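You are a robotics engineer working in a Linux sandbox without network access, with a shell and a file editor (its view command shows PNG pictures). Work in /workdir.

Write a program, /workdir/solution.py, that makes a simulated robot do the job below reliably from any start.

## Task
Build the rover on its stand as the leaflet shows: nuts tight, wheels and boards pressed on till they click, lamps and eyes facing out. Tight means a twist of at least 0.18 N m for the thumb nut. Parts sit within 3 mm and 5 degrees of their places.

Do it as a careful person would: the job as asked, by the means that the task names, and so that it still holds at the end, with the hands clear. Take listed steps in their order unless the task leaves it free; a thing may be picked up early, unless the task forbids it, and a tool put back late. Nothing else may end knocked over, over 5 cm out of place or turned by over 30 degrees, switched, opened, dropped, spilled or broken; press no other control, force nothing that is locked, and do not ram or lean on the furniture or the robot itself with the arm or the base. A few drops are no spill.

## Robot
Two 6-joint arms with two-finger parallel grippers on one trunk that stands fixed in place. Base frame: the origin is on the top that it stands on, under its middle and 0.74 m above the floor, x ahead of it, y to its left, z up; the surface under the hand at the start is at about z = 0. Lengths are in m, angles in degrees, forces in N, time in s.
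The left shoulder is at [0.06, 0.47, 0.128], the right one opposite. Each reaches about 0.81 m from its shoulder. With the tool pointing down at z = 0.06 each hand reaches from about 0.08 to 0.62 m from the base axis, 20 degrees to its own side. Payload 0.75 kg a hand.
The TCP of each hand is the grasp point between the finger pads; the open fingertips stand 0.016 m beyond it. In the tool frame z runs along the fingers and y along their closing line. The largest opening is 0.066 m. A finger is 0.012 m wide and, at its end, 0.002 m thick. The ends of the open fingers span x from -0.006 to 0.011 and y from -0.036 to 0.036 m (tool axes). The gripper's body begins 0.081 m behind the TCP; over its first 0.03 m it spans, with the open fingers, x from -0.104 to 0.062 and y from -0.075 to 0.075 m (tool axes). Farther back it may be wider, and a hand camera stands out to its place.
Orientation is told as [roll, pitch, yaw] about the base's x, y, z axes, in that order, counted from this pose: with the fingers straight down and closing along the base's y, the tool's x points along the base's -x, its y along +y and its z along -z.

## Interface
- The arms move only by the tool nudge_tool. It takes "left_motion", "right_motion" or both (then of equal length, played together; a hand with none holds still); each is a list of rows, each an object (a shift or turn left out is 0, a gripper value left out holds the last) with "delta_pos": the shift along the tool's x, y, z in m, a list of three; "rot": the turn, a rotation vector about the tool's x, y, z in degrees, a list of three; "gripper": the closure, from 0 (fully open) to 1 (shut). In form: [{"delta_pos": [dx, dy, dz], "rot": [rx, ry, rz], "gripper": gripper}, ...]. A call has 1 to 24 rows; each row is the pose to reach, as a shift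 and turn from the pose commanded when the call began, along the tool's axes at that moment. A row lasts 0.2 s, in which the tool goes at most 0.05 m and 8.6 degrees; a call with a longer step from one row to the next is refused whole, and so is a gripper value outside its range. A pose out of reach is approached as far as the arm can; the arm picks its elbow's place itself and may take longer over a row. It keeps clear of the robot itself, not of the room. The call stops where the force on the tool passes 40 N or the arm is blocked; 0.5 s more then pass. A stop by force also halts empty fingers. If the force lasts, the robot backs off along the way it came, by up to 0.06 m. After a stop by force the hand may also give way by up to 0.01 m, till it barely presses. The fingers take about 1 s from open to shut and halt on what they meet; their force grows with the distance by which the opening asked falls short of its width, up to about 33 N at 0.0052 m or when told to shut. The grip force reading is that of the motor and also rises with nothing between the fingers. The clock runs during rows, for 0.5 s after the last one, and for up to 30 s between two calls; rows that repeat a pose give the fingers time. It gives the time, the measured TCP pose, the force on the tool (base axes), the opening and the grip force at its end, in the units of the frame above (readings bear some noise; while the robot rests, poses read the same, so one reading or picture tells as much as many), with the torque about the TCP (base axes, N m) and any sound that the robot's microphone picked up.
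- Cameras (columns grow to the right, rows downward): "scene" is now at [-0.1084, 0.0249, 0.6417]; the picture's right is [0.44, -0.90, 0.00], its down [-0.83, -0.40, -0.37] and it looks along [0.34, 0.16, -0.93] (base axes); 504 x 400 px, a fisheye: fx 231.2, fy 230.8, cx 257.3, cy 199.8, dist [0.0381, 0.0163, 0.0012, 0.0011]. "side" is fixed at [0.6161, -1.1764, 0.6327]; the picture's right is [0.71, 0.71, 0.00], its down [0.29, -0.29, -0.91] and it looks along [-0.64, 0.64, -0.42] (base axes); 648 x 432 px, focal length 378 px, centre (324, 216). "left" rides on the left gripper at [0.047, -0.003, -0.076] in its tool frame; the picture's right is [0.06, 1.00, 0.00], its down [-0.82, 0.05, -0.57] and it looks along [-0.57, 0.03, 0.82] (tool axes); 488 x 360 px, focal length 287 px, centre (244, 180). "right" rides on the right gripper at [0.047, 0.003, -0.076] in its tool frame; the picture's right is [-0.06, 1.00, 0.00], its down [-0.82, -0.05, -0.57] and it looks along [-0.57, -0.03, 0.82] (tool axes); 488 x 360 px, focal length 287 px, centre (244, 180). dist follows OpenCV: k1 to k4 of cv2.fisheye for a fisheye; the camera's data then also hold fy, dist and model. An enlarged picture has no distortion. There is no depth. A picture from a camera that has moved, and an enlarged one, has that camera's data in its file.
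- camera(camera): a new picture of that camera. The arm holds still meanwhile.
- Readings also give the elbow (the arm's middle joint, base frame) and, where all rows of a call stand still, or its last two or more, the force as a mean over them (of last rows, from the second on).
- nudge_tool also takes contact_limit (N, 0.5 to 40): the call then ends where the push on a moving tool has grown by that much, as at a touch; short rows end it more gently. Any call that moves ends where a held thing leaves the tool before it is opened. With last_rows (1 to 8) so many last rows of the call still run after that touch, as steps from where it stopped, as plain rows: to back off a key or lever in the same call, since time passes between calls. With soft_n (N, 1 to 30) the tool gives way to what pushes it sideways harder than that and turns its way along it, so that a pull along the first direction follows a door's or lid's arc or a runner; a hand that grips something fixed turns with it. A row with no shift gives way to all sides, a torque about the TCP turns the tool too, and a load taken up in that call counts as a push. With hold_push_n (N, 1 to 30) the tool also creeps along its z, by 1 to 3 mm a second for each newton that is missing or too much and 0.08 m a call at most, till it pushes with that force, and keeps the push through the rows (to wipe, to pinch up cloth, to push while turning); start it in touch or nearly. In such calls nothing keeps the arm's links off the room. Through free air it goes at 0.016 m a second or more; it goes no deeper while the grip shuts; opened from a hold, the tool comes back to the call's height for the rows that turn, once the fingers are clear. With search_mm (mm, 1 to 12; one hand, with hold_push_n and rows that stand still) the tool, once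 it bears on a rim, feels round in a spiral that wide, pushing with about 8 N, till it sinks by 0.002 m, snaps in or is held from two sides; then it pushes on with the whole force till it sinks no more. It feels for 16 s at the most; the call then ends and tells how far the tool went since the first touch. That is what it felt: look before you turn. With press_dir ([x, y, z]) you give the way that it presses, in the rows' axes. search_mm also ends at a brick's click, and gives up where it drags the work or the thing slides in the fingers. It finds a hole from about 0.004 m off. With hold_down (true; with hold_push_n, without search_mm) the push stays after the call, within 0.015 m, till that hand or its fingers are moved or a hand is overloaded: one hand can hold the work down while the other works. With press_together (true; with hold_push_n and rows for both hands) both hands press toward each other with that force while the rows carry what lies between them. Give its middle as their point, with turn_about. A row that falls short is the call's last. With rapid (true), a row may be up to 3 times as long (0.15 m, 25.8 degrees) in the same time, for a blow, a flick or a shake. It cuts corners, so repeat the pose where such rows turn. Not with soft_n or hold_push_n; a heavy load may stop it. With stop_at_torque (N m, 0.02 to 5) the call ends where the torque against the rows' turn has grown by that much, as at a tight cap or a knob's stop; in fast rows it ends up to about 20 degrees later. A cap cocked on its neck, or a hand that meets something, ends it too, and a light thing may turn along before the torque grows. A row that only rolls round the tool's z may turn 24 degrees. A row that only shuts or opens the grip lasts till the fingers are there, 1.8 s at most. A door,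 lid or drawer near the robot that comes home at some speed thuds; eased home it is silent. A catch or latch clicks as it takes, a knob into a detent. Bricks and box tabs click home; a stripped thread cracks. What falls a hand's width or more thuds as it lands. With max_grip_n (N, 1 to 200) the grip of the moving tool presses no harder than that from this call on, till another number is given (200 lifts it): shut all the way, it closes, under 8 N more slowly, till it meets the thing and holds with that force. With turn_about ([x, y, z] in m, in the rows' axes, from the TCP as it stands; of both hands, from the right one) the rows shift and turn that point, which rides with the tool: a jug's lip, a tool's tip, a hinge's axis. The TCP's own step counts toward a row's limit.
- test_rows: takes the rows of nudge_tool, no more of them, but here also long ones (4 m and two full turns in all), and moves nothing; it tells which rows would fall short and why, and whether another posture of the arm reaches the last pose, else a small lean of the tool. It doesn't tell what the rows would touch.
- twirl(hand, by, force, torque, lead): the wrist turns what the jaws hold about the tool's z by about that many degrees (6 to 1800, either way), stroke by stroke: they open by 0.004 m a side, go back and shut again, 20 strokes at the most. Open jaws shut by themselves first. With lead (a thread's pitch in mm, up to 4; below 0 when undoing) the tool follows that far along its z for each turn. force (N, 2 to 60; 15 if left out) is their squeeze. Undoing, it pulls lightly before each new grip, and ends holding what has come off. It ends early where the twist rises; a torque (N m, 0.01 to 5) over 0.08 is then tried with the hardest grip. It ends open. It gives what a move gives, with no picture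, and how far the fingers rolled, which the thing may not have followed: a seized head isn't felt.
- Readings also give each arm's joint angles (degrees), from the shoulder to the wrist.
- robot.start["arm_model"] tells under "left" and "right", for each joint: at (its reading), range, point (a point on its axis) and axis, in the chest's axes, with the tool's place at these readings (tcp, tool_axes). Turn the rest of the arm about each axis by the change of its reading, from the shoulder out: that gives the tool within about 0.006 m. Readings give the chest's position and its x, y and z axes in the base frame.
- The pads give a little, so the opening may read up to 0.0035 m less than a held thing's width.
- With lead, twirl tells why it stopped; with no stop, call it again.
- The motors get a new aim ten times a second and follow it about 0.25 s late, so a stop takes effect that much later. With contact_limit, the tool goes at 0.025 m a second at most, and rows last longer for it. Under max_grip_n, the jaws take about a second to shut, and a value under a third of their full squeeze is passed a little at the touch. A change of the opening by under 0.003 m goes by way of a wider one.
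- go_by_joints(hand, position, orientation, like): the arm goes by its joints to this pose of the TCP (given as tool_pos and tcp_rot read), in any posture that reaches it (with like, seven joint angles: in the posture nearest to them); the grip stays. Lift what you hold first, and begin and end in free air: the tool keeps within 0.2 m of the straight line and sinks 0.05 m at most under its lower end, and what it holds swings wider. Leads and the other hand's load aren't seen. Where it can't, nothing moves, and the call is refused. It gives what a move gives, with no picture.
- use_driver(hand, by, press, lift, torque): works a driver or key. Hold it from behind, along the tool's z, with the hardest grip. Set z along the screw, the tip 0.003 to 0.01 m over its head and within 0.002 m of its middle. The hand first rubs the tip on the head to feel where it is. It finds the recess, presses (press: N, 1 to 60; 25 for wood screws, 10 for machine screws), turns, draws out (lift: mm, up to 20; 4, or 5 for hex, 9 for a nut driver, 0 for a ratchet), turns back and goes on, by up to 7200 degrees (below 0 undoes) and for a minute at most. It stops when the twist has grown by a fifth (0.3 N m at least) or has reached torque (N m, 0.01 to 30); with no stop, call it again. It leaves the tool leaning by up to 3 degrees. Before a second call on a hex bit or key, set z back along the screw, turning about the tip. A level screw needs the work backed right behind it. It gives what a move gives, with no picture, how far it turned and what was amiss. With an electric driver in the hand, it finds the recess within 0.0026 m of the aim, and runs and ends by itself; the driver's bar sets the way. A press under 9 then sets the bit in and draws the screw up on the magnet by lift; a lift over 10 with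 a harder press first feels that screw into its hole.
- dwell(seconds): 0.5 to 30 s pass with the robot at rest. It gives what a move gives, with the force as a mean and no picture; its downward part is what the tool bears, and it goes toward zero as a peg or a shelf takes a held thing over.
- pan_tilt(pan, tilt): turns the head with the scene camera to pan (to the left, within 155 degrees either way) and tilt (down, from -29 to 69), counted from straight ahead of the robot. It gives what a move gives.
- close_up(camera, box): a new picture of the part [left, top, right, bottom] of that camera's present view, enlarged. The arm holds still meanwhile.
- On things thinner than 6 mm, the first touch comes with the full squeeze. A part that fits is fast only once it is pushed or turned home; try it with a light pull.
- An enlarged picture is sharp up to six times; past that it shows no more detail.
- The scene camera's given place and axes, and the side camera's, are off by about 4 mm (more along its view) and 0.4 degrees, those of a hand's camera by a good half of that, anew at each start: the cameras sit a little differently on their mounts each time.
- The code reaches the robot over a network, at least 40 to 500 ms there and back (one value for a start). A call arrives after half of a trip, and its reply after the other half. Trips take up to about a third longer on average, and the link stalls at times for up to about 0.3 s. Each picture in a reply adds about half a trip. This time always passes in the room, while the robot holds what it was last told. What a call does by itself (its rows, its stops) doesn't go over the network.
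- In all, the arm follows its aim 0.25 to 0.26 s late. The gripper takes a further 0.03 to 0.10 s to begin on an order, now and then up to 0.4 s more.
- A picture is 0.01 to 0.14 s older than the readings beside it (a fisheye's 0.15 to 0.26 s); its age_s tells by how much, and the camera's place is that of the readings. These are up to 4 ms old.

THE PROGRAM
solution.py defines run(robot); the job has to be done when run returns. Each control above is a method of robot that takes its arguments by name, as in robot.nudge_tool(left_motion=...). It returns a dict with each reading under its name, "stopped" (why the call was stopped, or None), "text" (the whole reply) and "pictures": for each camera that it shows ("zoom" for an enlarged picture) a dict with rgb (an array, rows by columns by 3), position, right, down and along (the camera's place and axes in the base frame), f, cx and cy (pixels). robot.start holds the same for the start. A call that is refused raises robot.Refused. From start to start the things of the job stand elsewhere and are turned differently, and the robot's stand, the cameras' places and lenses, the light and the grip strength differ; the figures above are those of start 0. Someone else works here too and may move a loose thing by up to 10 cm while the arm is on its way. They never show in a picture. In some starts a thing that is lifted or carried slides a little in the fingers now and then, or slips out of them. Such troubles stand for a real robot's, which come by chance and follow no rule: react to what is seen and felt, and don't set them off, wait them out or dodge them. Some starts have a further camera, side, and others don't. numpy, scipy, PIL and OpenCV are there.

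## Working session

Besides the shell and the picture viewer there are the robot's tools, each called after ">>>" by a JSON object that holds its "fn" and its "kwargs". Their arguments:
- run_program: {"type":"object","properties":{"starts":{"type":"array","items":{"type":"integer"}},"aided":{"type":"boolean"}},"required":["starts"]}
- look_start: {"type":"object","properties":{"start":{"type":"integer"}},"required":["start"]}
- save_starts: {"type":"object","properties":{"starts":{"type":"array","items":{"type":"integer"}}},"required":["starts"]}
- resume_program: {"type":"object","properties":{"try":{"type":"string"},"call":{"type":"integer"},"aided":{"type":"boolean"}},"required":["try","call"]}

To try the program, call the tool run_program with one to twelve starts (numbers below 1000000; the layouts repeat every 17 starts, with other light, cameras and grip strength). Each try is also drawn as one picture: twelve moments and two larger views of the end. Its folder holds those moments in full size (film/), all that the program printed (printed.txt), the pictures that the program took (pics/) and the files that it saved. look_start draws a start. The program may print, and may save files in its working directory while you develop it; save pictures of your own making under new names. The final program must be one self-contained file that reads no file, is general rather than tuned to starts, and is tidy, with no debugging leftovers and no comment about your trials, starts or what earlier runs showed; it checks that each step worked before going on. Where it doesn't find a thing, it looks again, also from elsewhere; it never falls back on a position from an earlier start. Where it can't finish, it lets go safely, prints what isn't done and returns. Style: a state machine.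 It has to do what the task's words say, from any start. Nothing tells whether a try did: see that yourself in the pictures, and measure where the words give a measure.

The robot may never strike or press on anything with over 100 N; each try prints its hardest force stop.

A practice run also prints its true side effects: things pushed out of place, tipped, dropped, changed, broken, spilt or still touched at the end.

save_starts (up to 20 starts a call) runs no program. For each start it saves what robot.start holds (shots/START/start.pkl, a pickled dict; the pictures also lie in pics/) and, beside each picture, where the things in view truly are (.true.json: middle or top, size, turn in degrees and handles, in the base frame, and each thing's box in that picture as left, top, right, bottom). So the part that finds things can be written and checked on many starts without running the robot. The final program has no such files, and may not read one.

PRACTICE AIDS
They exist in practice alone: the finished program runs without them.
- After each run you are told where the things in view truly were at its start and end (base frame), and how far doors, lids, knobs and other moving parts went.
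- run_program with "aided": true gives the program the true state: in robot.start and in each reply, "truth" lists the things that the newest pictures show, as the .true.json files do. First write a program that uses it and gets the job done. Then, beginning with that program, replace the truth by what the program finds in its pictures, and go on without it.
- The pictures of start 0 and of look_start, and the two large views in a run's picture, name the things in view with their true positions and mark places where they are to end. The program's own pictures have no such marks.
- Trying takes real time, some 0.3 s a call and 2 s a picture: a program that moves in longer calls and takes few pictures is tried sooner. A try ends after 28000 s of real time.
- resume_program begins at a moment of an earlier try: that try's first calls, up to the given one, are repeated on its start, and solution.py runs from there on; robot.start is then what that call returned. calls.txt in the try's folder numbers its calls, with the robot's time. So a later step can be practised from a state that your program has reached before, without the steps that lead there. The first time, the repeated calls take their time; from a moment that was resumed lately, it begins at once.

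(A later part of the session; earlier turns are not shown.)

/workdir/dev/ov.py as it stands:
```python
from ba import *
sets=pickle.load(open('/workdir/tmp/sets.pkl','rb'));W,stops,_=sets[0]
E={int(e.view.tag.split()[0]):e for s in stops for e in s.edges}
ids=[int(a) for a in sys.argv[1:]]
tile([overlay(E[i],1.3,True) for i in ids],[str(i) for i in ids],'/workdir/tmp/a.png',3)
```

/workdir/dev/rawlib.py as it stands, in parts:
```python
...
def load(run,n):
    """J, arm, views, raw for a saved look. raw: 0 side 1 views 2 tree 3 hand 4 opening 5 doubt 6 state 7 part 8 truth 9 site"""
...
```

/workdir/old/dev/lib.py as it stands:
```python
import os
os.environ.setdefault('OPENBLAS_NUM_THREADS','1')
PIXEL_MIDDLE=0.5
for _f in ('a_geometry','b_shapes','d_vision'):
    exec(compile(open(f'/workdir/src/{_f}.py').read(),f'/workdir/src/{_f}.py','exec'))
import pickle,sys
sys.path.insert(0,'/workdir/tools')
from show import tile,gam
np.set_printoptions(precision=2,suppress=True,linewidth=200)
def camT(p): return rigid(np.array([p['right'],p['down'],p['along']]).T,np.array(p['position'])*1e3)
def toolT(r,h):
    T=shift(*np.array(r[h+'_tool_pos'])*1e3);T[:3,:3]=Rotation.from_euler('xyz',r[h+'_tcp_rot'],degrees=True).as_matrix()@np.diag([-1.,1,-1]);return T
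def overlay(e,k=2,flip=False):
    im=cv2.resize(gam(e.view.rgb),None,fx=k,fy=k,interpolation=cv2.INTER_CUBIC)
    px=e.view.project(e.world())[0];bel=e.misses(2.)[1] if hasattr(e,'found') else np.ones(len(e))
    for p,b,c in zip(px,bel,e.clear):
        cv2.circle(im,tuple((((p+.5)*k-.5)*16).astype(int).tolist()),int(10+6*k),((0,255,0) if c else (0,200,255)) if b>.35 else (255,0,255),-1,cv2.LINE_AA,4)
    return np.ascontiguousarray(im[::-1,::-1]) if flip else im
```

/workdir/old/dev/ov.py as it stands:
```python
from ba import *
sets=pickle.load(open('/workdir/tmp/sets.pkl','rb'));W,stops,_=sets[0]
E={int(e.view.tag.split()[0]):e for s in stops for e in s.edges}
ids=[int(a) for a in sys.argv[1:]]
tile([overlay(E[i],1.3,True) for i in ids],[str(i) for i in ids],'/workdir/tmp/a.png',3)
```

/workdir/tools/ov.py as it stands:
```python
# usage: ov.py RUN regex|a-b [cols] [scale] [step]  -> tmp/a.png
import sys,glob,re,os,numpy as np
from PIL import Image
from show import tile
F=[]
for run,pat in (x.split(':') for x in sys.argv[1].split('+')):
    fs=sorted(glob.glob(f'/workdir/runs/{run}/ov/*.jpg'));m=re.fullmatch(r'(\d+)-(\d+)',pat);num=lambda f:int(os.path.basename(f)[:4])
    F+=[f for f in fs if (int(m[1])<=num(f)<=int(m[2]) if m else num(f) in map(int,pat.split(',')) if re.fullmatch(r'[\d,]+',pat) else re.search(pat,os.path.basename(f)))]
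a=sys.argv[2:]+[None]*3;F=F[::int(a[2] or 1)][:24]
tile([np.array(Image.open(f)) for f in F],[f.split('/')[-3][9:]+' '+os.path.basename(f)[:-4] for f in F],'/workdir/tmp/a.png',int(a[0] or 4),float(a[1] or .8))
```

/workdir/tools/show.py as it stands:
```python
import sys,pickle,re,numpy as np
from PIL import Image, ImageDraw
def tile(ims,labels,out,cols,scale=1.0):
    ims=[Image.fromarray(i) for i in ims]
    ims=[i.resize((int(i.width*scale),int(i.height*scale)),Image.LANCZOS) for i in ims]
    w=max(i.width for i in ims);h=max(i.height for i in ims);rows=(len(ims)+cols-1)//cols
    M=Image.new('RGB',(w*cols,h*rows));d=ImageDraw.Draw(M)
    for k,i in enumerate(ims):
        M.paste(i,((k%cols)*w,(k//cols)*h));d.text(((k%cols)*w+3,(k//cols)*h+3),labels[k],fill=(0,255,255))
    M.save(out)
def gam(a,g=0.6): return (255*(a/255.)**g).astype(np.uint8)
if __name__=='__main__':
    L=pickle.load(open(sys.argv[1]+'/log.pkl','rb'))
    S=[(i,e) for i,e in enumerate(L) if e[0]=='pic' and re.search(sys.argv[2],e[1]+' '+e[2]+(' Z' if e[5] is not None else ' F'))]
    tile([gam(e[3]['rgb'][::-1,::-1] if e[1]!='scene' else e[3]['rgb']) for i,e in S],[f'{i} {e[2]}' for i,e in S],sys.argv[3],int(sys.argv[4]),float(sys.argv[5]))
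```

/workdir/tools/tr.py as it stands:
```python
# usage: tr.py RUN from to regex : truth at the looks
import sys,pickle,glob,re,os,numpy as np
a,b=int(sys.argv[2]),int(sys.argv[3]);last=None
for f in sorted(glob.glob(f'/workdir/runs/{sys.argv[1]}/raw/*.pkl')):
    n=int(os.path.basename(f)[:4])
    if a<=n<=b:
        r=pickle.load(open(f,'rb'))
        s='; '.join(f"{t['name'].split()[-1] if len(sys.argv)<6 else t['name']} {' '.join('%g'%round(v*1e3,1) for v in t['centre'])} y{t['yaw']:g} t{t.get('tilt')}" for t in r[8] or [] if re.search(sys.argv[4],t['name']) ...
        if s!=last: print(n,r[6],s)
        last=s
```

View /workdir/tmp/a.png

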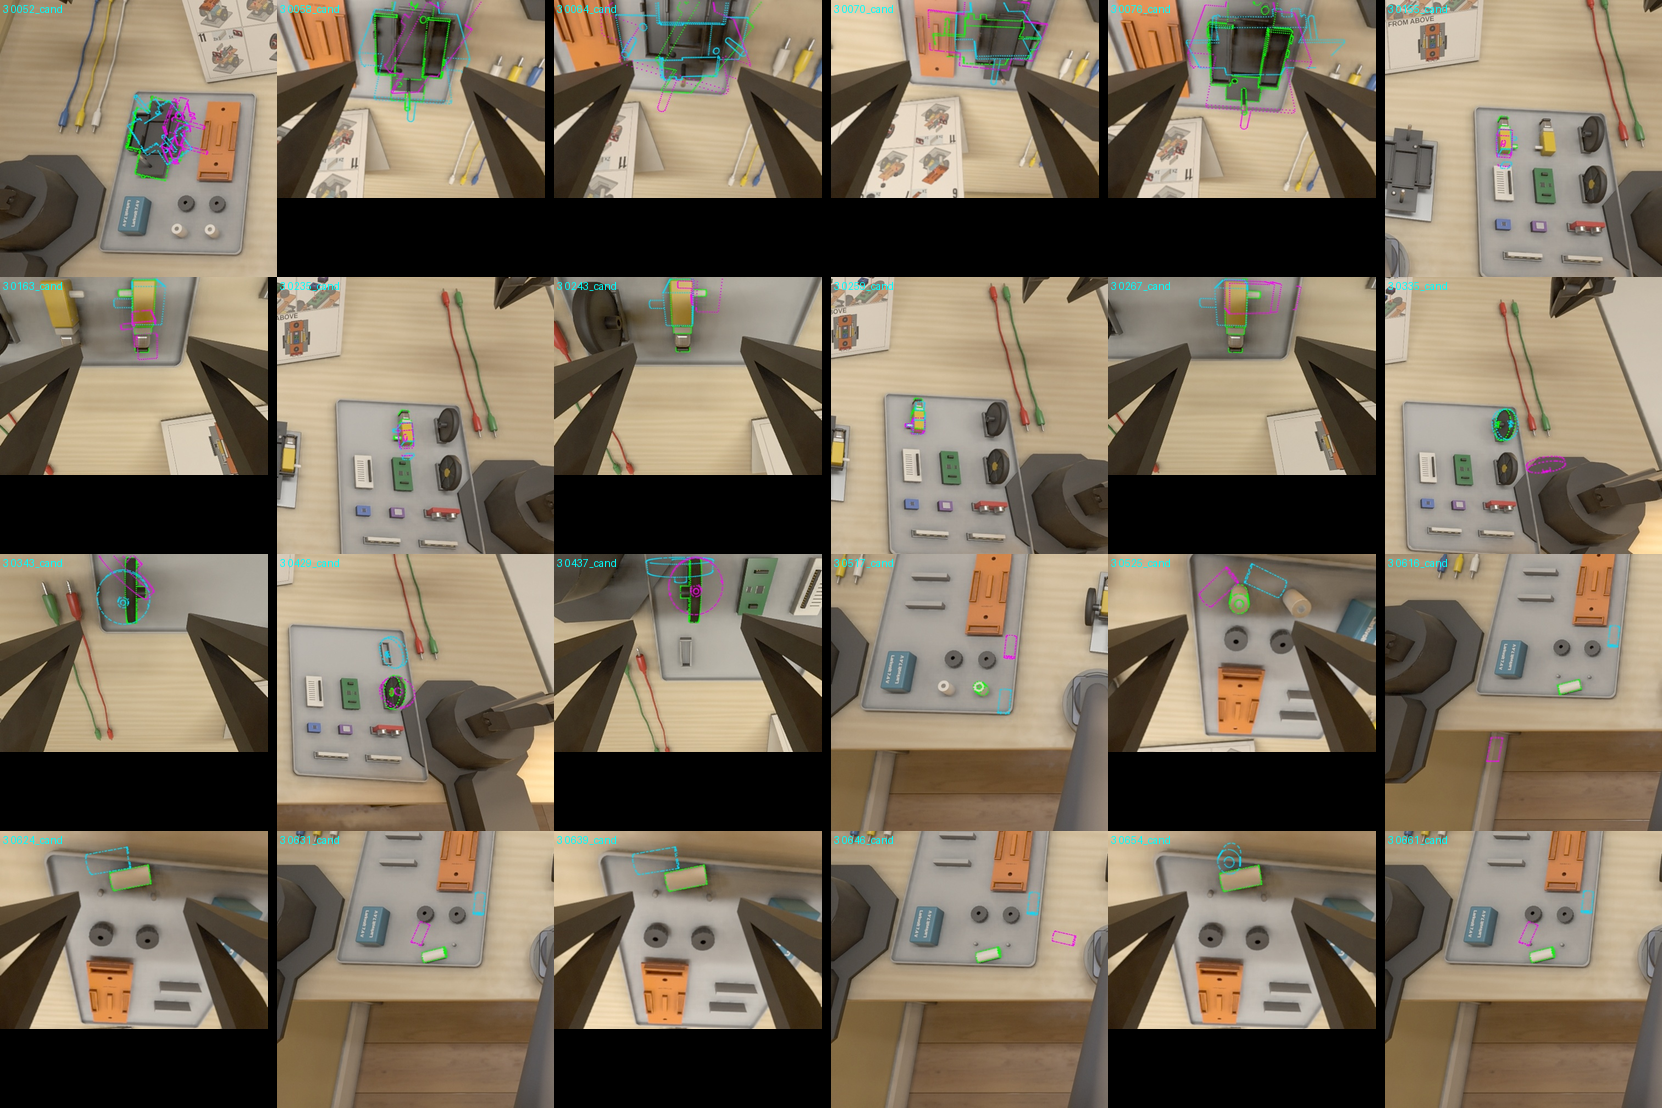

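```bash
cd /workdir && python3 tools/b.py 029_start29 368 470 'move' | cut -c1-200; python3 tools/tr.py 029_start29 368 640 battery | awk 'NR%4==1' | cut -c1-200
```

```text
368 m.98/197 s[.1 -.2 0 0 0 0] 
368 == choose battery 
370 == approach battery l yaw -85>82 tilt 8 w 57.4 lower
371 mv z61 [1 .2 .5] F [0 -1 2]
373 m.96/176 d[.1 -.7 -.7 -2.4 -.3 .1] g1
373 == take battery 
374 mv z40 [.4 0 1.1] F [0 -6 1]
375 m.71/94 d[0 .1 0 0 0 0] 
376 mv z18 [.5 -.3 .2] F [-1 -1 5]
377 grip 0 -> 56.9 33.2
379 m.58/197 h[-.5 0 .5 0 .8 .2] 
380 mv z34 [-1.1 .5 -1] F [0 0 -7]
380 == bring battery 
381 >> stopped in row 11 (left hand): the held thing left the tool; the commanded pose is now the measured one
381 !! trouble Stopped stopped in row 11 (left hand): the held thing left the tool; the commanded pose is now the measured one
381 == retreat battery 
383 grip 6.0 -> 6.0 .0
384 mv z149 [.1 -.2 -.5] F [0 0 -6]
385 mv z190 [-.7 -1.6 -.7] F [-5 2 -3]
392 stand [-.5 -.2 0 0 0 1.7] m.85/406
392 refind stand [181.8 7.7 0] -7.4
392 == choose battery 
392 == search battery 
394 candidates 14s .75 [30 270 21] [-54 90 -89]; .26 [33 148 19] [7 -180 0];
397 mv z78 [.1 -.5 1.3] F [0 -6 1]
400 mv z78 [.9 0 2] F [0 -4 0]
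402 candidates 16s .64 [29 271 20] [0 1 -117];
402 m.64/332 d[0 0 0 0 0 .1] 
402 == choose battery 
404 == acquaint battery 
405 mv z132 [2.5 1.2 -1.2] F [-1 4 0]
407 mv z102 [.6 1.1 -3.6] F [1 -4 2]
408 == choose battery 
410 == approach battery l yaw -27>82 tilt 0 w 57.4 lower
411 mv z62 [.6 -.6 .9] F [0 -1 4]
413 m.78/179 d[-.7 -.1 1.2 .8 .8 -.1] g1
413 == take battery 
414 mv z41 [.1 -.8 .9] F [-1 -1 4]
415 m.66/91 d[0 -.1 0 0 0 .1] 
416 mv z21 [-.1 .1 .3] F [0 -1 4]
417 grip 0 -> 57.2 32.8
419 m.60/190 h[.4 -.4 -.2 0 -.1 .1] 
420 mv z37 [0 .7 -.4] F [-1 0 -8]
420 == bring battery 
421 mv z115 [-.1 -1.6 -2.1] F [0 -1 3]
423 mv z87 [0 -1.4 -1.7] F [1 -2 3]
425 m.56/198 s[1 .1 35.3 .4 -.2 0] h[.3 0 -1.6 0 -.1 0] 
425 == insert battery 
426 mv z76 [.7 -.1 -.5] F [3 -11 0]
428 m.72/192 s[.4 .8 19.4 1.3 0 0] h[4.2 -.3 -7.2 .3 -2.3 .1] 
429 mv z74 [-.2 .8 -1.5] F [3 -14 -1]
430 mv z74 [.4 1 -.8] F [1 -4 -4]
431 mv z74 [1.2 -.1 -.4] F [0 3 -4]
432 mv z74 [.5 .4 -.7] F [-3 9 -2]
433 mv z66 [1 .3 -1.7] F [0 1 1]
436 m.70/188 s[.2 1 7.6 .2 0 -.1] h[4.2 -.2 -7.2 .2 -2.2 .1] 
436 == lower battery 
437 mv z54 [0 -.1 .1] F [0 1 2]
440 m.61/128 s[.2 -.2 -2.1 -.4 .2 0] h[4.1 -.3 -7.3 .3 -1.4 .1] 
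441 mv z57 [-1.1 .3 -1.9] F [3 -12 -3]
442 mv z57 [0 .2 -.7] F [3 -13 -3]
443 wiggle .8 F [3 -10 6]
444 mv z50 [-.8 0 4.3] F [1 -2 11]
447 m.73/131 s[-.2 -.9 2.3 -.4 -.2 -.2] h[.8 .5 -2.9 0 -1.4 -.2] 
448 mv z57 [.1 .4 .5] F [-2 7 -4]
449 wiggle 1.5 F [2 -10 4]
450 mv z50 [-.4 .2 4.2] F [1 -6 13]
453 m.74/131 s[-.3 -.5 2.3 -.3 -.2 0] h[.8 .5 -2.9 0 -1.4 -.2] 
453 == release battery 
455 grip 64.4 -> 64.3 .0
456 mv z79 [.4 -.5 0] F [1 -2 -5]
456 == inspect battery 
458 mv z91 [.3 -1 -1.5] F [-2 10 -3]
461 mv z92 [-.3 -.1 .4] F [-1 -2 4]
463 m.78/237 s[-.3 -.7 4.1 3 1.2 .5] g1
463 !! trouble Trouble it sits askew
463 == retreat battery 
465 grip 66.0 -> 64.3 .1
466 mv z117 [.3 -.1 -.5] F [0 -2 -4]
466 == choose battery 
468 == approach battery l yaw -98>-98 tilt 0 w 57.4 lower
470 mv z95 [-.1 .2 .3] F [0 -1 4]
368 inspect pack 47 308 19 y-85 t0
422 bring pack 183 6 110 y76 t89
440 lower pack 180 2 51 y-101 t91
480 take pack 181 5 51 y70 t90
494 insert pack 180 7 62 y73 t88
525 bring pack 180 7 110 y131 t90
541 lower pack 180 6 52 y77 t88
606 bring pack 168 -122 63 y0 t180
621 lower pack 168 -126 15 y-1 t180
```

```bash
cd /workdir && python3 tools/b.py 029_start3 700 756 'move' | cut -c1-200;  python3 tools/ov.py '029_start29:0(394|402|407|408|46[0-3]|50[5-8]|56.|571|579)' 6 0.55
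```

```text
700 m.68/95 d[0 -.1 0 0 0 -.3] 
701 mv z19 [1 .6 1.4] F [0 -2 4]
702 mv z19 [.9 -.2 .1] F [0 -1 4]
703 grip 0 -> 57.4 32.6
705 m.50/197 h[-1.2 -.1 .6 0 .6 0] 
706 mv z34 [-2 -.1 -1.3] F [1 0 -8]
706 == bring battery 
707 mv z55 [0 -.3 -1.2] F [-1 1 -7]
708 grip 64.4 -> 64.2 .1
709 mv z99 [-.4 2.1 -.5] F [1 5 -3]
710 grip 0 -> .0 26.0
710 !! trouble Stopped test drop
710 == retreat battery 
712 grip 6.0 -> 5.8 .1
713 mv z123 [-.8 -.1 -.8] F [0 1 -4]
714 mv z190 [.1 .8 -.3] F [-6 2 -4]
721 refind frame tray [198.4 283.3 0] -1.0
721 == choose battery 
721 == search battery 
723 candidates 11s .70 [63 307 19] [0 -1 179]; .25 [130 418 16] [-9 -18 41];
726 mv z74 [0 -1 2.8] F [1 -7 1]
728 left hand [-.9 2.5 2.5 -.2 .7 -.6] m.75/237
729 >> left hand out of reach, approached as far as the arm can: row 4 (row 4: the arm would meet the robot's body; short by .015 m and 5.0 degrees)
729 !! trouble Stopped out of reach
729 == retreat battery 
731 grip 66.0 -> 65.9 .0
732 mv z104 [.1 2.1 -.4] F [0 0 -6]
733 mv z190 [-.8 0 -.7] F [-7 2 -3]
740 refind frame tray [198.4 283.3 0] -1.0
740 == choose battery 
740 == search battery 
744 candidates 72s .46 [262 150 19] [0 0 -91]; .37 [10 -35 17] [-15 120 -120]; .36 [259 325 12] [0 3 178]; .26 [240 450 11] [-13 -99 -141];
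747 mv z74 [0 1.7 -.7] F [-4 7 0]
749 left hand [-2.6 -1.5 -1 .1 -.1 -2.4] m.47/232
750 mv z74 [.4 -1.1 1.1] F [6 -7 0]
752 left hand [-.8 .4 -1.5 .2 0 .1] m.39/193
752 candidates 10s .53 [260 140 -2] [0 2 177]; .30 [248 143 21] [4 125 125]; .13 [265 154 21] [74 61 61];
752 m.80/154 d[0 0 0 0 0 0] 
752 == choose battery 
753 mv z190 [-1.3 .8 -1.4] F [0 -1 -6]
754 !! trouble PartLost no grip reaches it
754 == retreat battery 
756 grip 66.0 -> 65.9 .1
```

View /workdir/tmp/a.png

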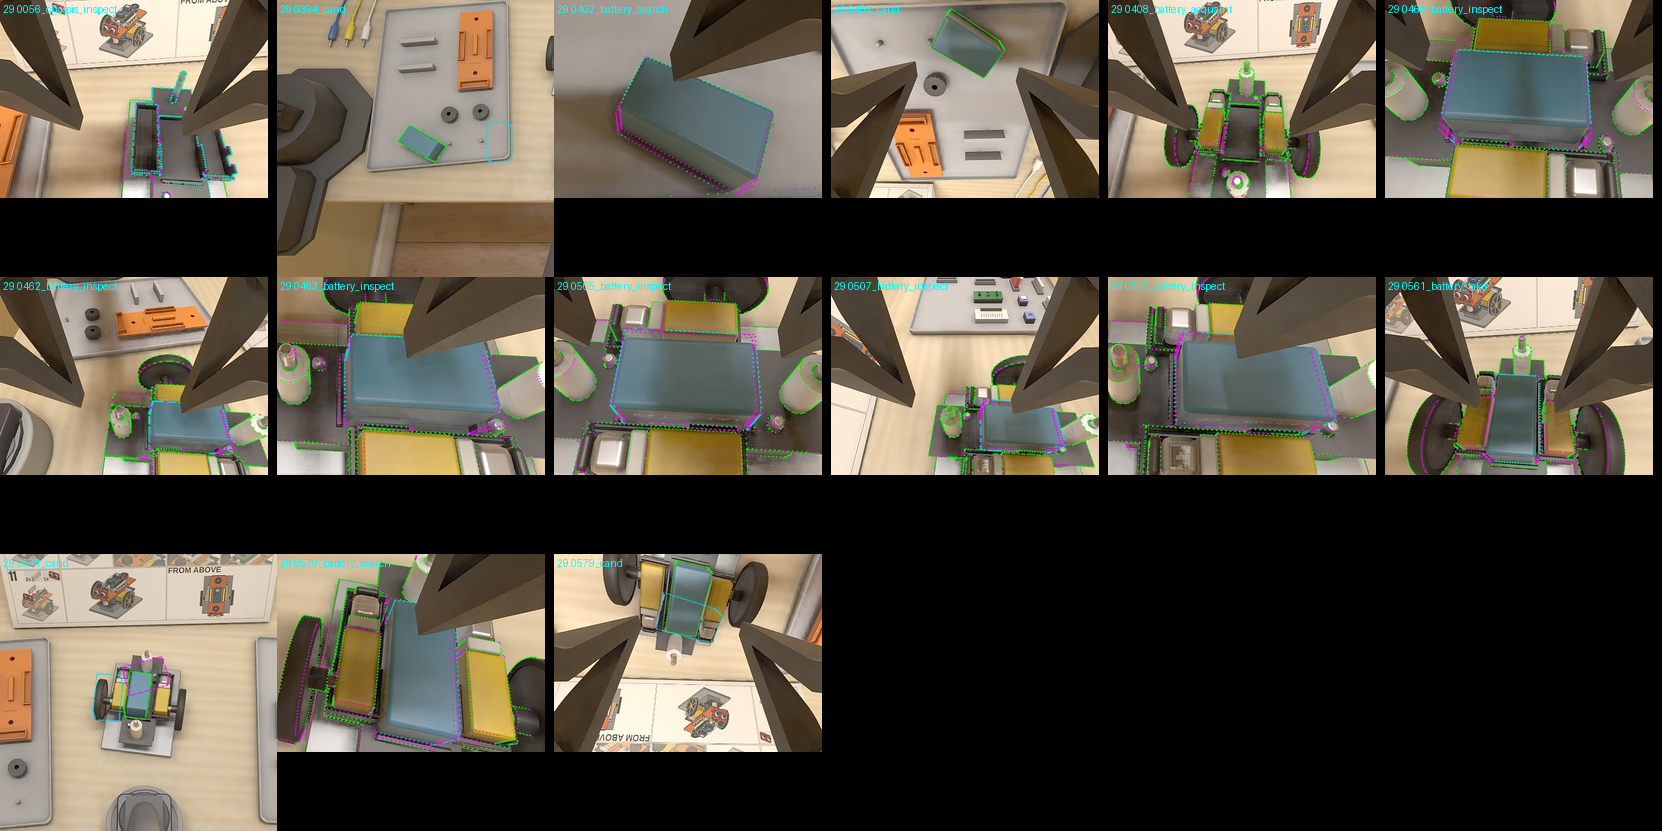

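```bash
cd /workdir && cat src/d_vision.py; sed -n 1,94p src/b_shapes.py
```

```text
# ---------------------------------------------------------------- vision

class View:
    """A pinhole picture taken by `camera`, which is a Body, as are the `fingers` in front of it."""

    def __init__(self, picture, camera, fingers=()):
        self.rgb, self.f, self.camera, self.fingers = picture['rgb'], picture['f'], camera, fingers
        self.centre = np.array([picture['cx'], picture['cy']]) - 0.5
        self.smooth = cv2.GaussianBlur(self.rgb.astype(np.float32), (0, 0), 0.8)

    def fixed(self):
        """A copy that stays where it is when the hand moves on."""
        view = copy.copy(self)
        view.camera, *view.fingers = (Body(body.name, None, body.pose, body.shape) for body in (self.camera, *self.fingers))
        return view

    def project(self, points):
        seen = carry(inv(self.camera.pose), points)
        depth = np.maximum(seen[..., 2:], 1.0)
        return self.f * seen[..., :2] / depth + self.centre, seen

    def contains(self, pixels, margin):
        return np.all((pixels > margin) & (pixels < np.array(self.rgb.shape[1::-1]) - 1 - margin), axis=-1)

    def sample(self, pixels, image=None):
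        return cv2.remap(self.smooth if image is None else image, pixels.astype(np.float32), None,
                         cv2.INTER_LINEAR, borderMode=cv2.BORDER_REPLICATE)


def cast(scene, origin, rays):
    """The nearest solid along each ray: distance, body index, solid index and colour."""
    depth = np.full(len(rays), np.inf)
    which, solid_of = np.full(len(rays), -1), np.full(len(rays), -1)
    colour = np.full((len(rays), 3), np.nan)
    for index, body in enumerate(scene):
        back = inv(body.pose)
        eye, way = carry(back, origin), rays @ back[:3, :3].T + 1e-9
        near = np.flatnonzero(Solid(*zip(body.shape.lo, body.shape.hi), None).hit(eye, way) < depth)
        if not len(near):
            continue
        hits = np.array([solid.hit(eye, way[near]) for solid in body.shape.solids])
        first, distance = hits.argmin(0), hits.min(0)
        closer = distance < depth[near]
        near, first = near[closer], first[closer]
        depth[near], which[near], solid_of[near] = distance[closer], index, first
        colour[near] = np.array([solid.colour for solid in body.shape.solids], float)[first]
    return depth, which, solid_of, colour


class Edges:
    """The edge points of `bodies` that a view should show, and the edges found near them."""

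    def __init__(self, view, bodies, scene, gap=5.0):
        self.view, self.bodies = view, bodies
        eye, scene, rows = view.camera.pose[:3, 3], [*scene, *view.fingers], []
        for index, body in enumerate(bodies):
            shape, pose = body.shape, body.pose
            sharp, point, out, weight = shape.outline(carry(inv(pose), eye))
            pixels, seen = view.project(carry(pose, point))
            share = np.minimum(1, shape.spacing * view.f / np.maximum(seen[:, 2], 1) / gap)
            chosen = (np.arange(len(point)) * 0.618034) % 1 < share
            k = np.flatnonzero(chosen & (weight > 0.03) & (seen[:, 2] > 20) & view.contains(pixels, 3))
            rows.append(np.c_[point[k], carry(pose, sharp[k]), out[k] @ pose[:3, :3].T,
                              shape.tangent[k] @ pose[:3, :3].T, weight[k], k, shape.owner[k],
                              np.full(len(k), index), np.full(len(k), scene.index(body))])
        rows = np.vstack(rows)
        sharp, out, owner, own = rows[:, 3:6], rows[:, 6:9], rows[:, 14], rows[:, 16]
        distance = np.linalg.norm(sharp - eye, axis=1)
        aside = np.maximum(0.2, 0.9 * distance / view.f)
        rays = unit(np.vstack([sharp - out * aside[:, None], sharp + out * aside[:, None]]) - eye)
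        depth, which, solid, colour = (np.stack(np.split(a, 2)) for a in cast(scene, eye, rays))
        mine = (which == own) & (solid == owner)
        depth = np.minimum(depth, 1e4)
        hidden = (~mine & (depth < distance - 1.0 - 4 * aside)).any(0)
        step = np.nan_to_num(colour[1] - colour[0])
        alike = (colour[0] == colour[1]).all(1)
        seam = alike & ~mine.all(0) & (np.abs(depth[0] - depth[1]) < 1.0 + 4 * aside)
        keep = mine.any(0) & ~hidden & ~seam
        rows, step, alike = rows[keep], step[keep], alike[keep]
        self.points, self.index, self.body = rows[:, :3], rows[:, 13].astype(int), rows[:, 15].astype(int)
        self.clear = np.linalg.norm(step, axis=1) > 45
        self.step = unit(step)
        self.weight = rows[:, 12] * np.where(self.clear, 1.0, np.where(alike, 0.3, 0.5))
        self.pixels, seen = view.project(self.world())
        along = unit(view.project(self.world() + 0.1 * rows[:, 9:12])[0] - self.pixels)
        outward = view.project(self.world() + 0.1 * rows[:, 6:9])[0] - self.pixels
        self.normal = along[:, ::-1] * [1, -1]
        self.normal *= np.sign(dot(self.normal, outward))[:, None]
        self.along, self.scale = along, view.f / seen[:, 2]

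    def __len__(self):
        return len(self.points)

    def world(self):
        poses = np.array([body.pose for body in self.bodies])[self.body]
        return np.einsum('nij,nj->ni', poses[:, :3, :3], self.points) + poses[:, :3, 3]

    def contrast(self, slope, level):
        """How much a colour slope across each edge point is like the one expected there."""
        size = np.linalg.norm(slope, axis=-1)
        agree = dot(slope, self.step[:, None]) / (size + 1e-6)
        size = size * np.where(self.clear[:, None], np.clip(0.4 + agree, 0.05, 1), 1)
        ratio = (size / (3.0 + 0.045 * level)) ** 2
        return size, ratio / (1 + ratio)

    def seek(self, reach):
        """Keep the best few edges within `reach` pixels of each point, along its normal."""
        steps = np.arange(-reach - 2, reach + 3)
        line = self.pixels[:, None] + steps[None, :, None] * self.normal[:, None]
        profile = sum(self.view.sample(line + s * self.along[:, None]) for s in (-1.5, 0, 1.5)) / 3
        size, strength = self.contrast((profile[:, 2:] - profile[:, :-2]) / 2, profile[:, 1:-1].mean(-1))
        before, here, after = size[:, :-2], size[:, 1:-1], size[:, 2:]
        around = cv2.dilate(size.astype(np.float32), np.ones((1, 7), np.uint8))[:, 1:-1]
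        peaks = strength[:, 1:-1] * ((here > before) & (here >= after)) * here / (around + 1e-6)
        peaks *= self.view.contains(line[:, 2:-2], 1)
        place = steps[2:-2] + np.clip((after - before) / (2 * (2 * here - before - after) + 1e-6), -0.5, 0.5)
        best = np.argsort(-peaks, axis=1)[:, :4]
        self.found, self.strength = (np.take_along_axis(a, best, axis=1) for a in (place, peaks))

    def misses(self, width):
        """Each point's distance to its likeliest edge in pixels, and the belief in that edge."""
        pixels, seen = self.view.project(self.world())
        miss = self.found - dot(pixels - self.pixels, self.normal)[:, None]
        width = np.maximum(width, 0.2 * self.scale)[:, None]
        belief = self.strength / (1 + (miss / width) ** 2) ** 2
        best = belief.argmax(1)[:, None]
        return np.take_along_axis(miss, best, 1)[:, 0], np.take_along_axis(belief, best, 1)[:, 0], seen

    def slopes(self, seen):
        """How each point moves across its edge in the picture as it moves in the room."""
        across = np.c_[self.normal, -dot(self.normal, seen[:, :2]) / seen[:, 2]] * self.view.f / seen[:, 2:]
        return across @ self.view.camera.pose[:3, :3].T

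    def trust(self, belief, width, worth):
        return self.weight * belief / ((0.6 ** 2 + (0.25 * self.scale) ** 2) / worth + (0.3 * width) ** 2)

    def slide(self, reach):
        """The shift of all points within `reach` pixels that meets most edges, and its score."""
        pitch = max(1.5, reach / 14)
        image = cv2.GaussianBlur(self.view.smooth, (0, 0), 0.6 * pitch)
        grid = np.arange(-reach, reach + 0.1, pitch)
        shifts = np.stack(np.meshgrid(grid, grid), axis=-1).reshape(-1, 2)
        at, half = (self.pixels[:, None] + shifts).astype(np.float32), 0.6 * pitch * self.normal[:, None]
        outer, inner = self.view.sample(at + half, image), self.view.sample(at - half, image)
        strength = self.contrast((outer - inner) / 3, (outer[..., 1] + inner[..., 1]) / 2)[1]
        score = self.weight @ strength / self.weight.sum() * (1 - 0.1 * dot(shifts, shifts) / reach ** 2)
        return shifts[score.argmax()], score.max()


class Fit:
    """Moves the bodies in `free` till the edges of `bodies` lie on those in the views.

    `free` gives each movable body's doubt along and about its own axes. `reaches` are the
    search ranges of the rounds in pixels; `slide` is that of a first rough shift."""

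    MOST_POINTS = 50  # points on one edge share their errors, so many are worth no more than this

    def __init__(self, views, bodies, scene, free, reaches=(10, 4), slide=0):
        self.free = list(free)
        self.first = [body.local for body in self.free]
        self.stiffness = 1 / np.maximum(np.concatenate([free[body] for body in self.free]), 1e-4) ** 2
        for count, reach in enumerate(reaches):
            self.edges = [edges for edges in (Edges(view, bodies, scene) for view in views) if len(edges)]
            for edges in self.edges:
                if slide and not count:
                    sparse = Edges(edges.view, bodies, scene, gap=max(5, len(edges) / 40))
                    edges.pixels = edges.pixels + (sparse if len(sparse) else edges).slide(slide)[0]
                edges.seek(reach)
            if slide and not count:
                self.step(None)
            for width in np.geomspace(reach * 0.7, max(1.0, reach / 6), 6):
                self.step(width)

    def step(self, width):
        gone = np.concatenate([untwist(inv(first) @ body.local) for body, first in zip(self.free, self.first)])
        normal, pull = np.diag(self.stiffness), -self.stiffness * gone
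        worth = 1 / (1 + sum(edges.weight.sum() for edges in self.edges) / self.MOST_POINTS)
        for edges in self.edges:
            miss, belief, seen = edges.misses(width or 1)
            if width is None:
                miss, belief = dot(edges.pixels - edges.view.project(edges.world())[0], edges.normal), 0.01
            rows, trust = self.jacobian(edges, seen), edges.trust(belief, width or 10, worth)
            normal, pull = normal + rows.T @ (rows * trust[:, None]), pull + rows.T @ (trust * miss)
        self.covariance = np.linalg.inv(normal)
        for body, change in zip(self.free, (self.covariance @ pull).reshape(-1, 6)):
            body.local = body.local @ twist(change)

    def jacobian(self, edges, seen):
        slope, points, columns = edges.slopes(seen), edges.world(), []
        for body in self.free:
            sign = np.array([b.rides_on(body) for b in edges.bodies], float) - edges.view.camera.rides_on(body)
            pose = body.pose
            local = slope @ pose[:3, :3] * sign[edges.body, None]
            columns += [local, np.radians(np.cross(carry(inv(pose), points), local))]
        return np.hstack(columns)

    def match(self, bodies=None):
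        """The share of the bodies' edge points that lie on edges, and how many were in sight."""
        met = total = 0.0
        for edges in self.edges:
            weight = edges.weight * np.array([bodies is None or body in bodies for body in edges.bodies])[edges.body]
            met, total = met + weight @ np.minimum(1, 2 * edges.misses(2.0)[1]), total + weight.sum()
        return met / max(total, 1e-6), total


# ---------------------------------------------------------------- shapes

def spread(length, spacing):
    """Places from 0 to 1, evenly along a length."""
    count = int(round(length / spacing))
    return (np.arange(count) + 0.5) / max(count, 1)


class Solid:
    """A box, or a cylinder along `axis` in that box, with rounded edges."""

    def __init__(self, x, y, z, colour, rounding=0.0, weight=1.0, axis=None):
        self.lo, self.hi = np.sort(np.array([x, y, z], float), axis=1).T
        self.colour, self.rounding, self.weight, self.axis = colour, rounding, weight, axis

    def edges(self, spacing):
        """Rows of place in the box (0 to 1), tangent, both face normals, and a flank flag."""
        size, eye, rows = self.hi - self.lo, np.eye(3), []
        for a in range(3) if self.axis is None else [self.axis]:
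            along, b, c = eye[a], eye[(a + 1) % 3], eye[(a + 2) % 3]
            if self.axis is None:
                rows += [np.r_[s * along + i * b + j * c, along, (2 * i - 1) * b, (2 * j - 1) * c, 0]
                         for i in (0, 1) for j in (0, 1) for s in spread(size[a], spacing)]
                continue
            rows += [np.r_[s * along + (b + c) / 2, side * along, b, c, 1]
                     for side in (-1, 1) for s in spread(size[a], spacing)]
            for s in spread(max(np.pi * size[(a + 1) % 3], 14 * spacing), spacing):
                out = np.cos(2 * np.pi * s) * b + np.sin(2 * np.pi * s) * c
                rows += [np.r_[i * along + (b + c + out) / 2, np.cross(along, out), out, (2 * i - 1) * along, 0]
                         for i in (0, 1)]
        return np.array(rows).reshape(-1, 13)

    def hit(self, origin, rays):
        """Distance along each unit ray to the solid, infinite where it misses."""
        near, far = np.zeros(len(rays)), np.full(len(rays), np.inf)
        for a in range(3) if self.axis is None else [self.axis]:
            t0, t1 = (self.lo[a] - origin[a]) / rays[:, a], (self.hi[a] - origin[a]) / rays[:, a]
            near, far = np.maximum(near, np.minimum(t0, t1)), np.minimum(far, np.maximum(t0, t1))
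        if self.axis is not None:
            across = [(self.axis + 1) % 3, (self.axis + 2) % 3]
            o, d = (origin - (self.lo + self.hi) / 2)[across], rays[:, across]
            a, b = dot(d, d), d @ o
            gap = b * b - a * (o @ o - (self.hi - self.lo)[across[0]] ** 2 / 4)
            root = np.sqrt(np.maximum(gap, 0))
            near = np.maximum(near, (-b - root) / a)
            far = np.where(gap > 0, np.minimum(far, (-b + root) / a), -1)
        return np.where(near < far, near, np.inf)

    def distance(self, points):
        """About how far outside each point lies."""
        beyond = np.maximum(self.lo - points, points - self.hi)
        if self.axis is not None:
            across = [(self.axis + 1) % 3, (self.axis + 2) % 3]
            radial = np.linalg.norm((points - (self.lo + self.hi) / 2)[:, across], axis=1)
            beyond[:, across] = (radial - (self.hi - self.lo)[across[0]] / 2)[:, None]
        return beyond.max(1)


class Hull:
    """A convex solid given by its corners."""

    def __init__(self, corners, colour, weight=1.0):
        self.hull = ConvexHull(np.array(corners, float))
        self.lo, self.hi = self.hull.min_bound, self.hull.max_bound
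        self.planes = np.unique(self.hull.equations.round(5), axis=0)
        self.colour, self.rounding, self.weight = colour, 0.0, weight

    def edges(self, spacing):
        hull, rows = self.hull, []
        for face, others in enumerate(hull.neighbors):
            for corner, other in enumerate(others):
                normals = hull.equations[[face, other], :3]
                if other > face and dot(*normals) < 0.95:
                    a, b = hull.points[np.delete(hull.simplices[face], corner)]
                    rows += [np.r_[(a + s * (b - a) - self.lo) / (self.hi - self.lo), unit(b - a), normals.ravel(), 0]
                             for s in spread(norm(b - a), spacing)]
        return np.array(rows).reshape(-1, 13)

    def hit(self, origin, rays):
        slope = rays @ self.planes[:, :3].T + 1e-12
        t = -(self.planes[:, :3] @ origin + self.planes[:, 3]) / slope
        near, far = np.where(slope < 0, t, 0).max(1), np.where(slope > 0, t, np.inf).min(1)
        return np.where(np.maximum(near, 0) < far, near, np.inf)

    def distance(self, points):
        return (points @ self.planes[:, :3].T + self.planes[:, 3]).max(1)


class Shape:
    """A thing made of solids, with points spread along their edges."""

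    def __init__(self, *solids, spacing=2.0):
```

```bash
cd /workdir && cat tools/tr.py; python3 - <<'E'
import pickle,glob
f=sorted(glob.glob('runs/029_start29/raw/042*.pkl'))[1]
d=pickle.load(open(f,'rb'))
print([t for t in d[8] if 'batt' in t['name']])
E
grep -h "left the tool" runs/0*/log.txt | grep '>>' | wc -l; grep -l "left the tool" runs/0*/log.txt; cat dev/mock.py | head -120
```

```text
# usage: tr.py RUN from to regex : truth at the looks
import sys,pickle,glob,re,os,numpy as np
a,b=int(sys.argv[2]),int(sys.argv[3]);last=None
for f in sorted(glob.glob(f'/workdir/runs/{sys.argv[1]}/raw/*.pkl')):
    n=int(os.path.basename(f)[:4])
    if a<=n<=b:
        r=pickle.load(open(f,'rb'))
        s='; '.join(f"{t['name'].split()[-1] if len(sys.argv)<6 else t['name']} {' '.join('%g'%round(v*1e3,1) for v in t['centre'])} y{t['yaw']:g} t{t.get('tilt')}" for t in r[8] or [] if re.search(sys.argv[4],t['name']))
        if s!=last: print(n,r[6],s)
        last=s
[{'name': 'battery pack', 'centre': [0.181, 0.006, 0.082], 'size': [0.034, 0.058, 0.03], 'yaw': 83.0, 'tilt': 89, 'foot_top_z': [0.065, 0.099]}]
7
runs/012_start0/log.txt
runs/015_start1/log.txt
runs/018_start13/log.txt
runs/018_start8/log.txt
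runs/022_start3/log.txt
runs/024_start14/log.txt
runs/029_start29/log.txt
# kinematic mock robot with a flat-shaded renderer: catches code errors offline. usage: mock.py START [regex of parts] [drop:part:rest ...]
import harness,shutil
from lib import *
rng=np.random.default_rng(0)
def render(scene,pose,f,cx,cy,w,h):
    k=1.5;u,v=np.meshgrid((np.arange(int(w/k))+.5)*w/int(w/k),(np.arange(int(h/k))+.5)*h/int(h/k));rays=unit(np.stack([(u-cx)/f,(v-cy)/f,u*0+1],-1).reshape(-1,3))@pose[:3,:3].T
    d,wh,so,col=cast(scene[::-1],pose[:3,3],rays);P=(rays*np.minimum(d,2000)[:,None]).reshape(*u.shape,3)
    n=unit(np.cross(np.gradient(P,axis=0),np.gradient(P,axis=1)));im=np.nan_to_num(col,nan=165).reshape(P.shape)*(.85+.15*np.abs(n[...,2:]))
    return np.clip(cv2.resize(im,(w,h),interpolation=cv2.INTER_LINEAR)+rng.normal(0,1.5,(h,w,3)),0,255).astype(np.uint8)
class Mock:
    class Refused(Exception): pass
    def __init__(s,st,drops={}):
        import dry
        J=dry.job(st);s.start=J.link.start;s.B=J.bench;s.A={a.side:a for a in J.arms};s.held={};s.sounds=[];s.latched=set();s.turn={};s.drops=drops;s.clock=0
        for a in J.arms: a.calibration.state[:6]=rng.normal(0,.7,6);a.T=0;a.hand.pose=a.calibration.pose(a.joints)
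    def reply(s,stopped=None):
        s.clock+=1;r=dict(stopped=stopped,text='heard: '+', '.join(s.sounds) if s.sounds else '',clock=s.clock);s.sounds=[]
        for k,a in s.A.items():
            t=a.chain.forward(a.joints)@inv(TCP_TO_HAND)@turn(y=180)
            r.update({k+'_tool_pos':t[:3,3]/1e3,k+'_tcp_rot':Rotation.from_matrix(t[:3,:3]).as_euler('xyz',degrees=True),k+'_joint angles':np.insert(a.joints,2,0).round(1),k+'_gripper_width':a.opening/1e3,k+'_ft_force':[0,0,0],k+'_wrist_torque':[0,0,a.T],k+'_finger_force':0})
        return r
    def seat(s,p): st=next(x for x in LEAFLET if x.part==p.name);b=s.B.named[st.base];return st,b,b.pose@st.seat
    def to(s,a,pose):
        q6=a.joints[5];a.aim=a.chain.inverse(pose,a.aim);a.joints=a.aim-a.drag(a.aim)[0]+np.clip(a.joints-a.aim+a.drag(a.aim)[0],-a.drag(a.aim)[1],a.drag(a.aim)[1]);a.hand.pose=a.calibration.pose(a.joints);p=s.held.get(a.side);a.T=0
        if not p: return
        st,b,seat=s.seat(p);way=b.pose[:3,:3]@st.way;d=(seat-p.pose)[:3,3];floor=6.2 if st.finish=='screw' else 0
        if p.parent is not a.hand:
            s.turn[p]=s.turn.get(p,0)+(q6-a.joints[5])*a.chain.sense;p.pose=seat@shift(z=max(0,6.2-s.turn[p]/360));a.T=max(0,s.turn[p]-2200)*.04;return
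        over=floor-dot(d,way) if norm(np.cross(d,way))<4 else 0
        if norm(np.cross(d,way))>=4:
            way=np.array([0,0,-1.]);k=s.B.packed(p);over=k[2,3]-p.pose[2,3] if norm((k-p.pose)[:2,3])<5 and lean(p.pose)<5 else s.B.ground(p.middle[:2])-carry(p.pose,p.shape.corner)[:,2].min()
        elif over>0 and st.finish=='press' and p not in s.latched: s.latched.add(p);s.sounds+=['snap']+['pop']*(p.name=='green board');s.latched-={s.B.named['computer']} if p.name=='green board' else set()
        if over>0: a.hand.pose=shift(*-over*way)@a.hand.pose;a.joints=a.calibration.inverse(a.hand.pose,a.joints)
        if p.name in s.drops and p.pose[2,3]>60:
            m=p.middle[:2]+rng.normal(0,8,2);rest=p.shape.resting_poses()[s.drops.pop(p.name)];p.attach(None);s.held.pop(a.side);a.set_opening(0)
            for _ in range(300):
                p.pose=shift(*m,s.B.ground(m))@turn(z=rng.uniform(-180,180))@rest;m=m+rng.normal(0,5,2)
                if s.B.is_free(p,p.pose): break
            harness.say('MOCK drop',p.middle.round(),untwist(p.pose)[3:].round());return 'the held thing left the tool'
    def nudge_tool(s,left_motion=None,right_motion=None,**k):
        a=s.A['left' if left_motion else 'right'];rows=left_motion or right_motion;assert len(rows)<=24;t=a.chain.forward(a.aim)@inv(TCP_TO_HAND)
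        for r in rows:
            if 'gripper' in r: s.grip(a,66*(1-r['gripper']))
            stop=s.to(a,t@twist(np.r_[np.multiply(r['delta_pos'],1e3),r['rot']])@TCP_TO_HAND)
            if stop: return s.reply(stop)
        return s.reply()
    def grip(s,a,o):
        p=s.held.get(a.side)
        if o>0:
            a.set_opening(o)
            if p:
                st,b,seat=s.seat(p);near=norm((seat-p.pose)[:3,3]);p.attach(b if near<9 else None);s.held.pop(a.side)
                if near<3: p.pose=seat
        elif not p:
            w=a.opening;a.set_opening(0);D={p:[min(cast([p],carry(a.hand.pose,[x,w/2*k,1]),-k*a.hand.pose[None,:3,1])[0][0] for x in(-4,0,4)) for k in(1,-1)] for p in s.B.parts}
            for p,d in sorted(D.items(),key=lambda x:sum(x[1])):
                if sum(d)<w:
                    a.set_opening((41 if p.name=='chassis' else w-sum(d))-1);s.held[a.side]=p;st,b,seat=s.seat(p)
                    if st.finish=='press' and p.parent is b and p not in s.latched: s.latched.add(p);s.sounds+=['snap']
                    if not(st.finish=='screw' and p.parent is b): p.attach(a.hand);p.local=shift(y=(d[0]-d[1])/2*(p.name!='chassis'))@p.local
                    break
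    def go_by_joints(s,hand,position,orientation,like):
        s.to(s.A[hand],tcp_pose({hand+'_tcp_rot':orientation,hand+'_tool_pos':position},hand)@TCP_TO_HAND);return s.reply()
    def pan_tilt(s,**k): return s.reply()
    dwell=pan_tilt
    def test_rows(s,**k): return {'text':'every row is in reach'}
    def camera(s,camera,box=None):
        pose=s.B.head.pose if camera=='scene' else s.A[camera].camera.pose;p=dict(s.start['pictures'][camera]);h,w=p['rgb'].shape[:2]
        if box and camera=='scene':
            d=np.array([(box[0]+box[2])/2-p['cx'],(box[1]+box[3])/2-p['cy']])/p['f'];d=d*np.tan(norm(d))/norm(d);w=h=504;p.update(f=760,cx=252-760*d[0],cy=252-760*d[1])
        elif box: k=w/(box[2]-box[0]);p.update(f=p['f']*k,cx=(p['cx']-box[0])*k,cy=(p['cy']-box[1])*k)
        p.update(position=pose[:3,3]/1e3,right=pose[:3,0],down=pose[:3,1],along=pose[:3,2])
        if box or camera!='scene': p['rgb']=render(s.B.scene+[f for a in s.A.values() for f in a.fingers],pose,p['f'],p['cx'],p['cy'],w,h)
        return dict(text='',pictures={'zoom' if box else camera:p})
    close_up=camera
if __name__=='__main__':
    st=int(sys.argv[1]);d=f'/workdir/runs/mock_start{st}';shutil.rmtree(d,ignore_errors=True);os.makedirs(d);os.chdir(d)
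    M=Mock(st,{x.split(':')[0]:int(x.split(':')[1]) for x in sys.argv[3:]})
    def prep(J):
        J.todo=[t for t in J.todo if re.search(sys.argv[2] if len(sys.argv)>2 else '',t.part)]
        for t in LEAFLET[:LEAFLET.index(J.todo[-1])]:
            if t not in J.todo:
                for B in(J.bench,M.B): B.named[t.part].parent=B.named[t.base];B.named[t.part].local=t.seat
        import lib;lib.LEAFLET=LEAFLET[:LEAFLET.index(J.todo[-1])+1]
    harness.go(M,prep=prep)
```

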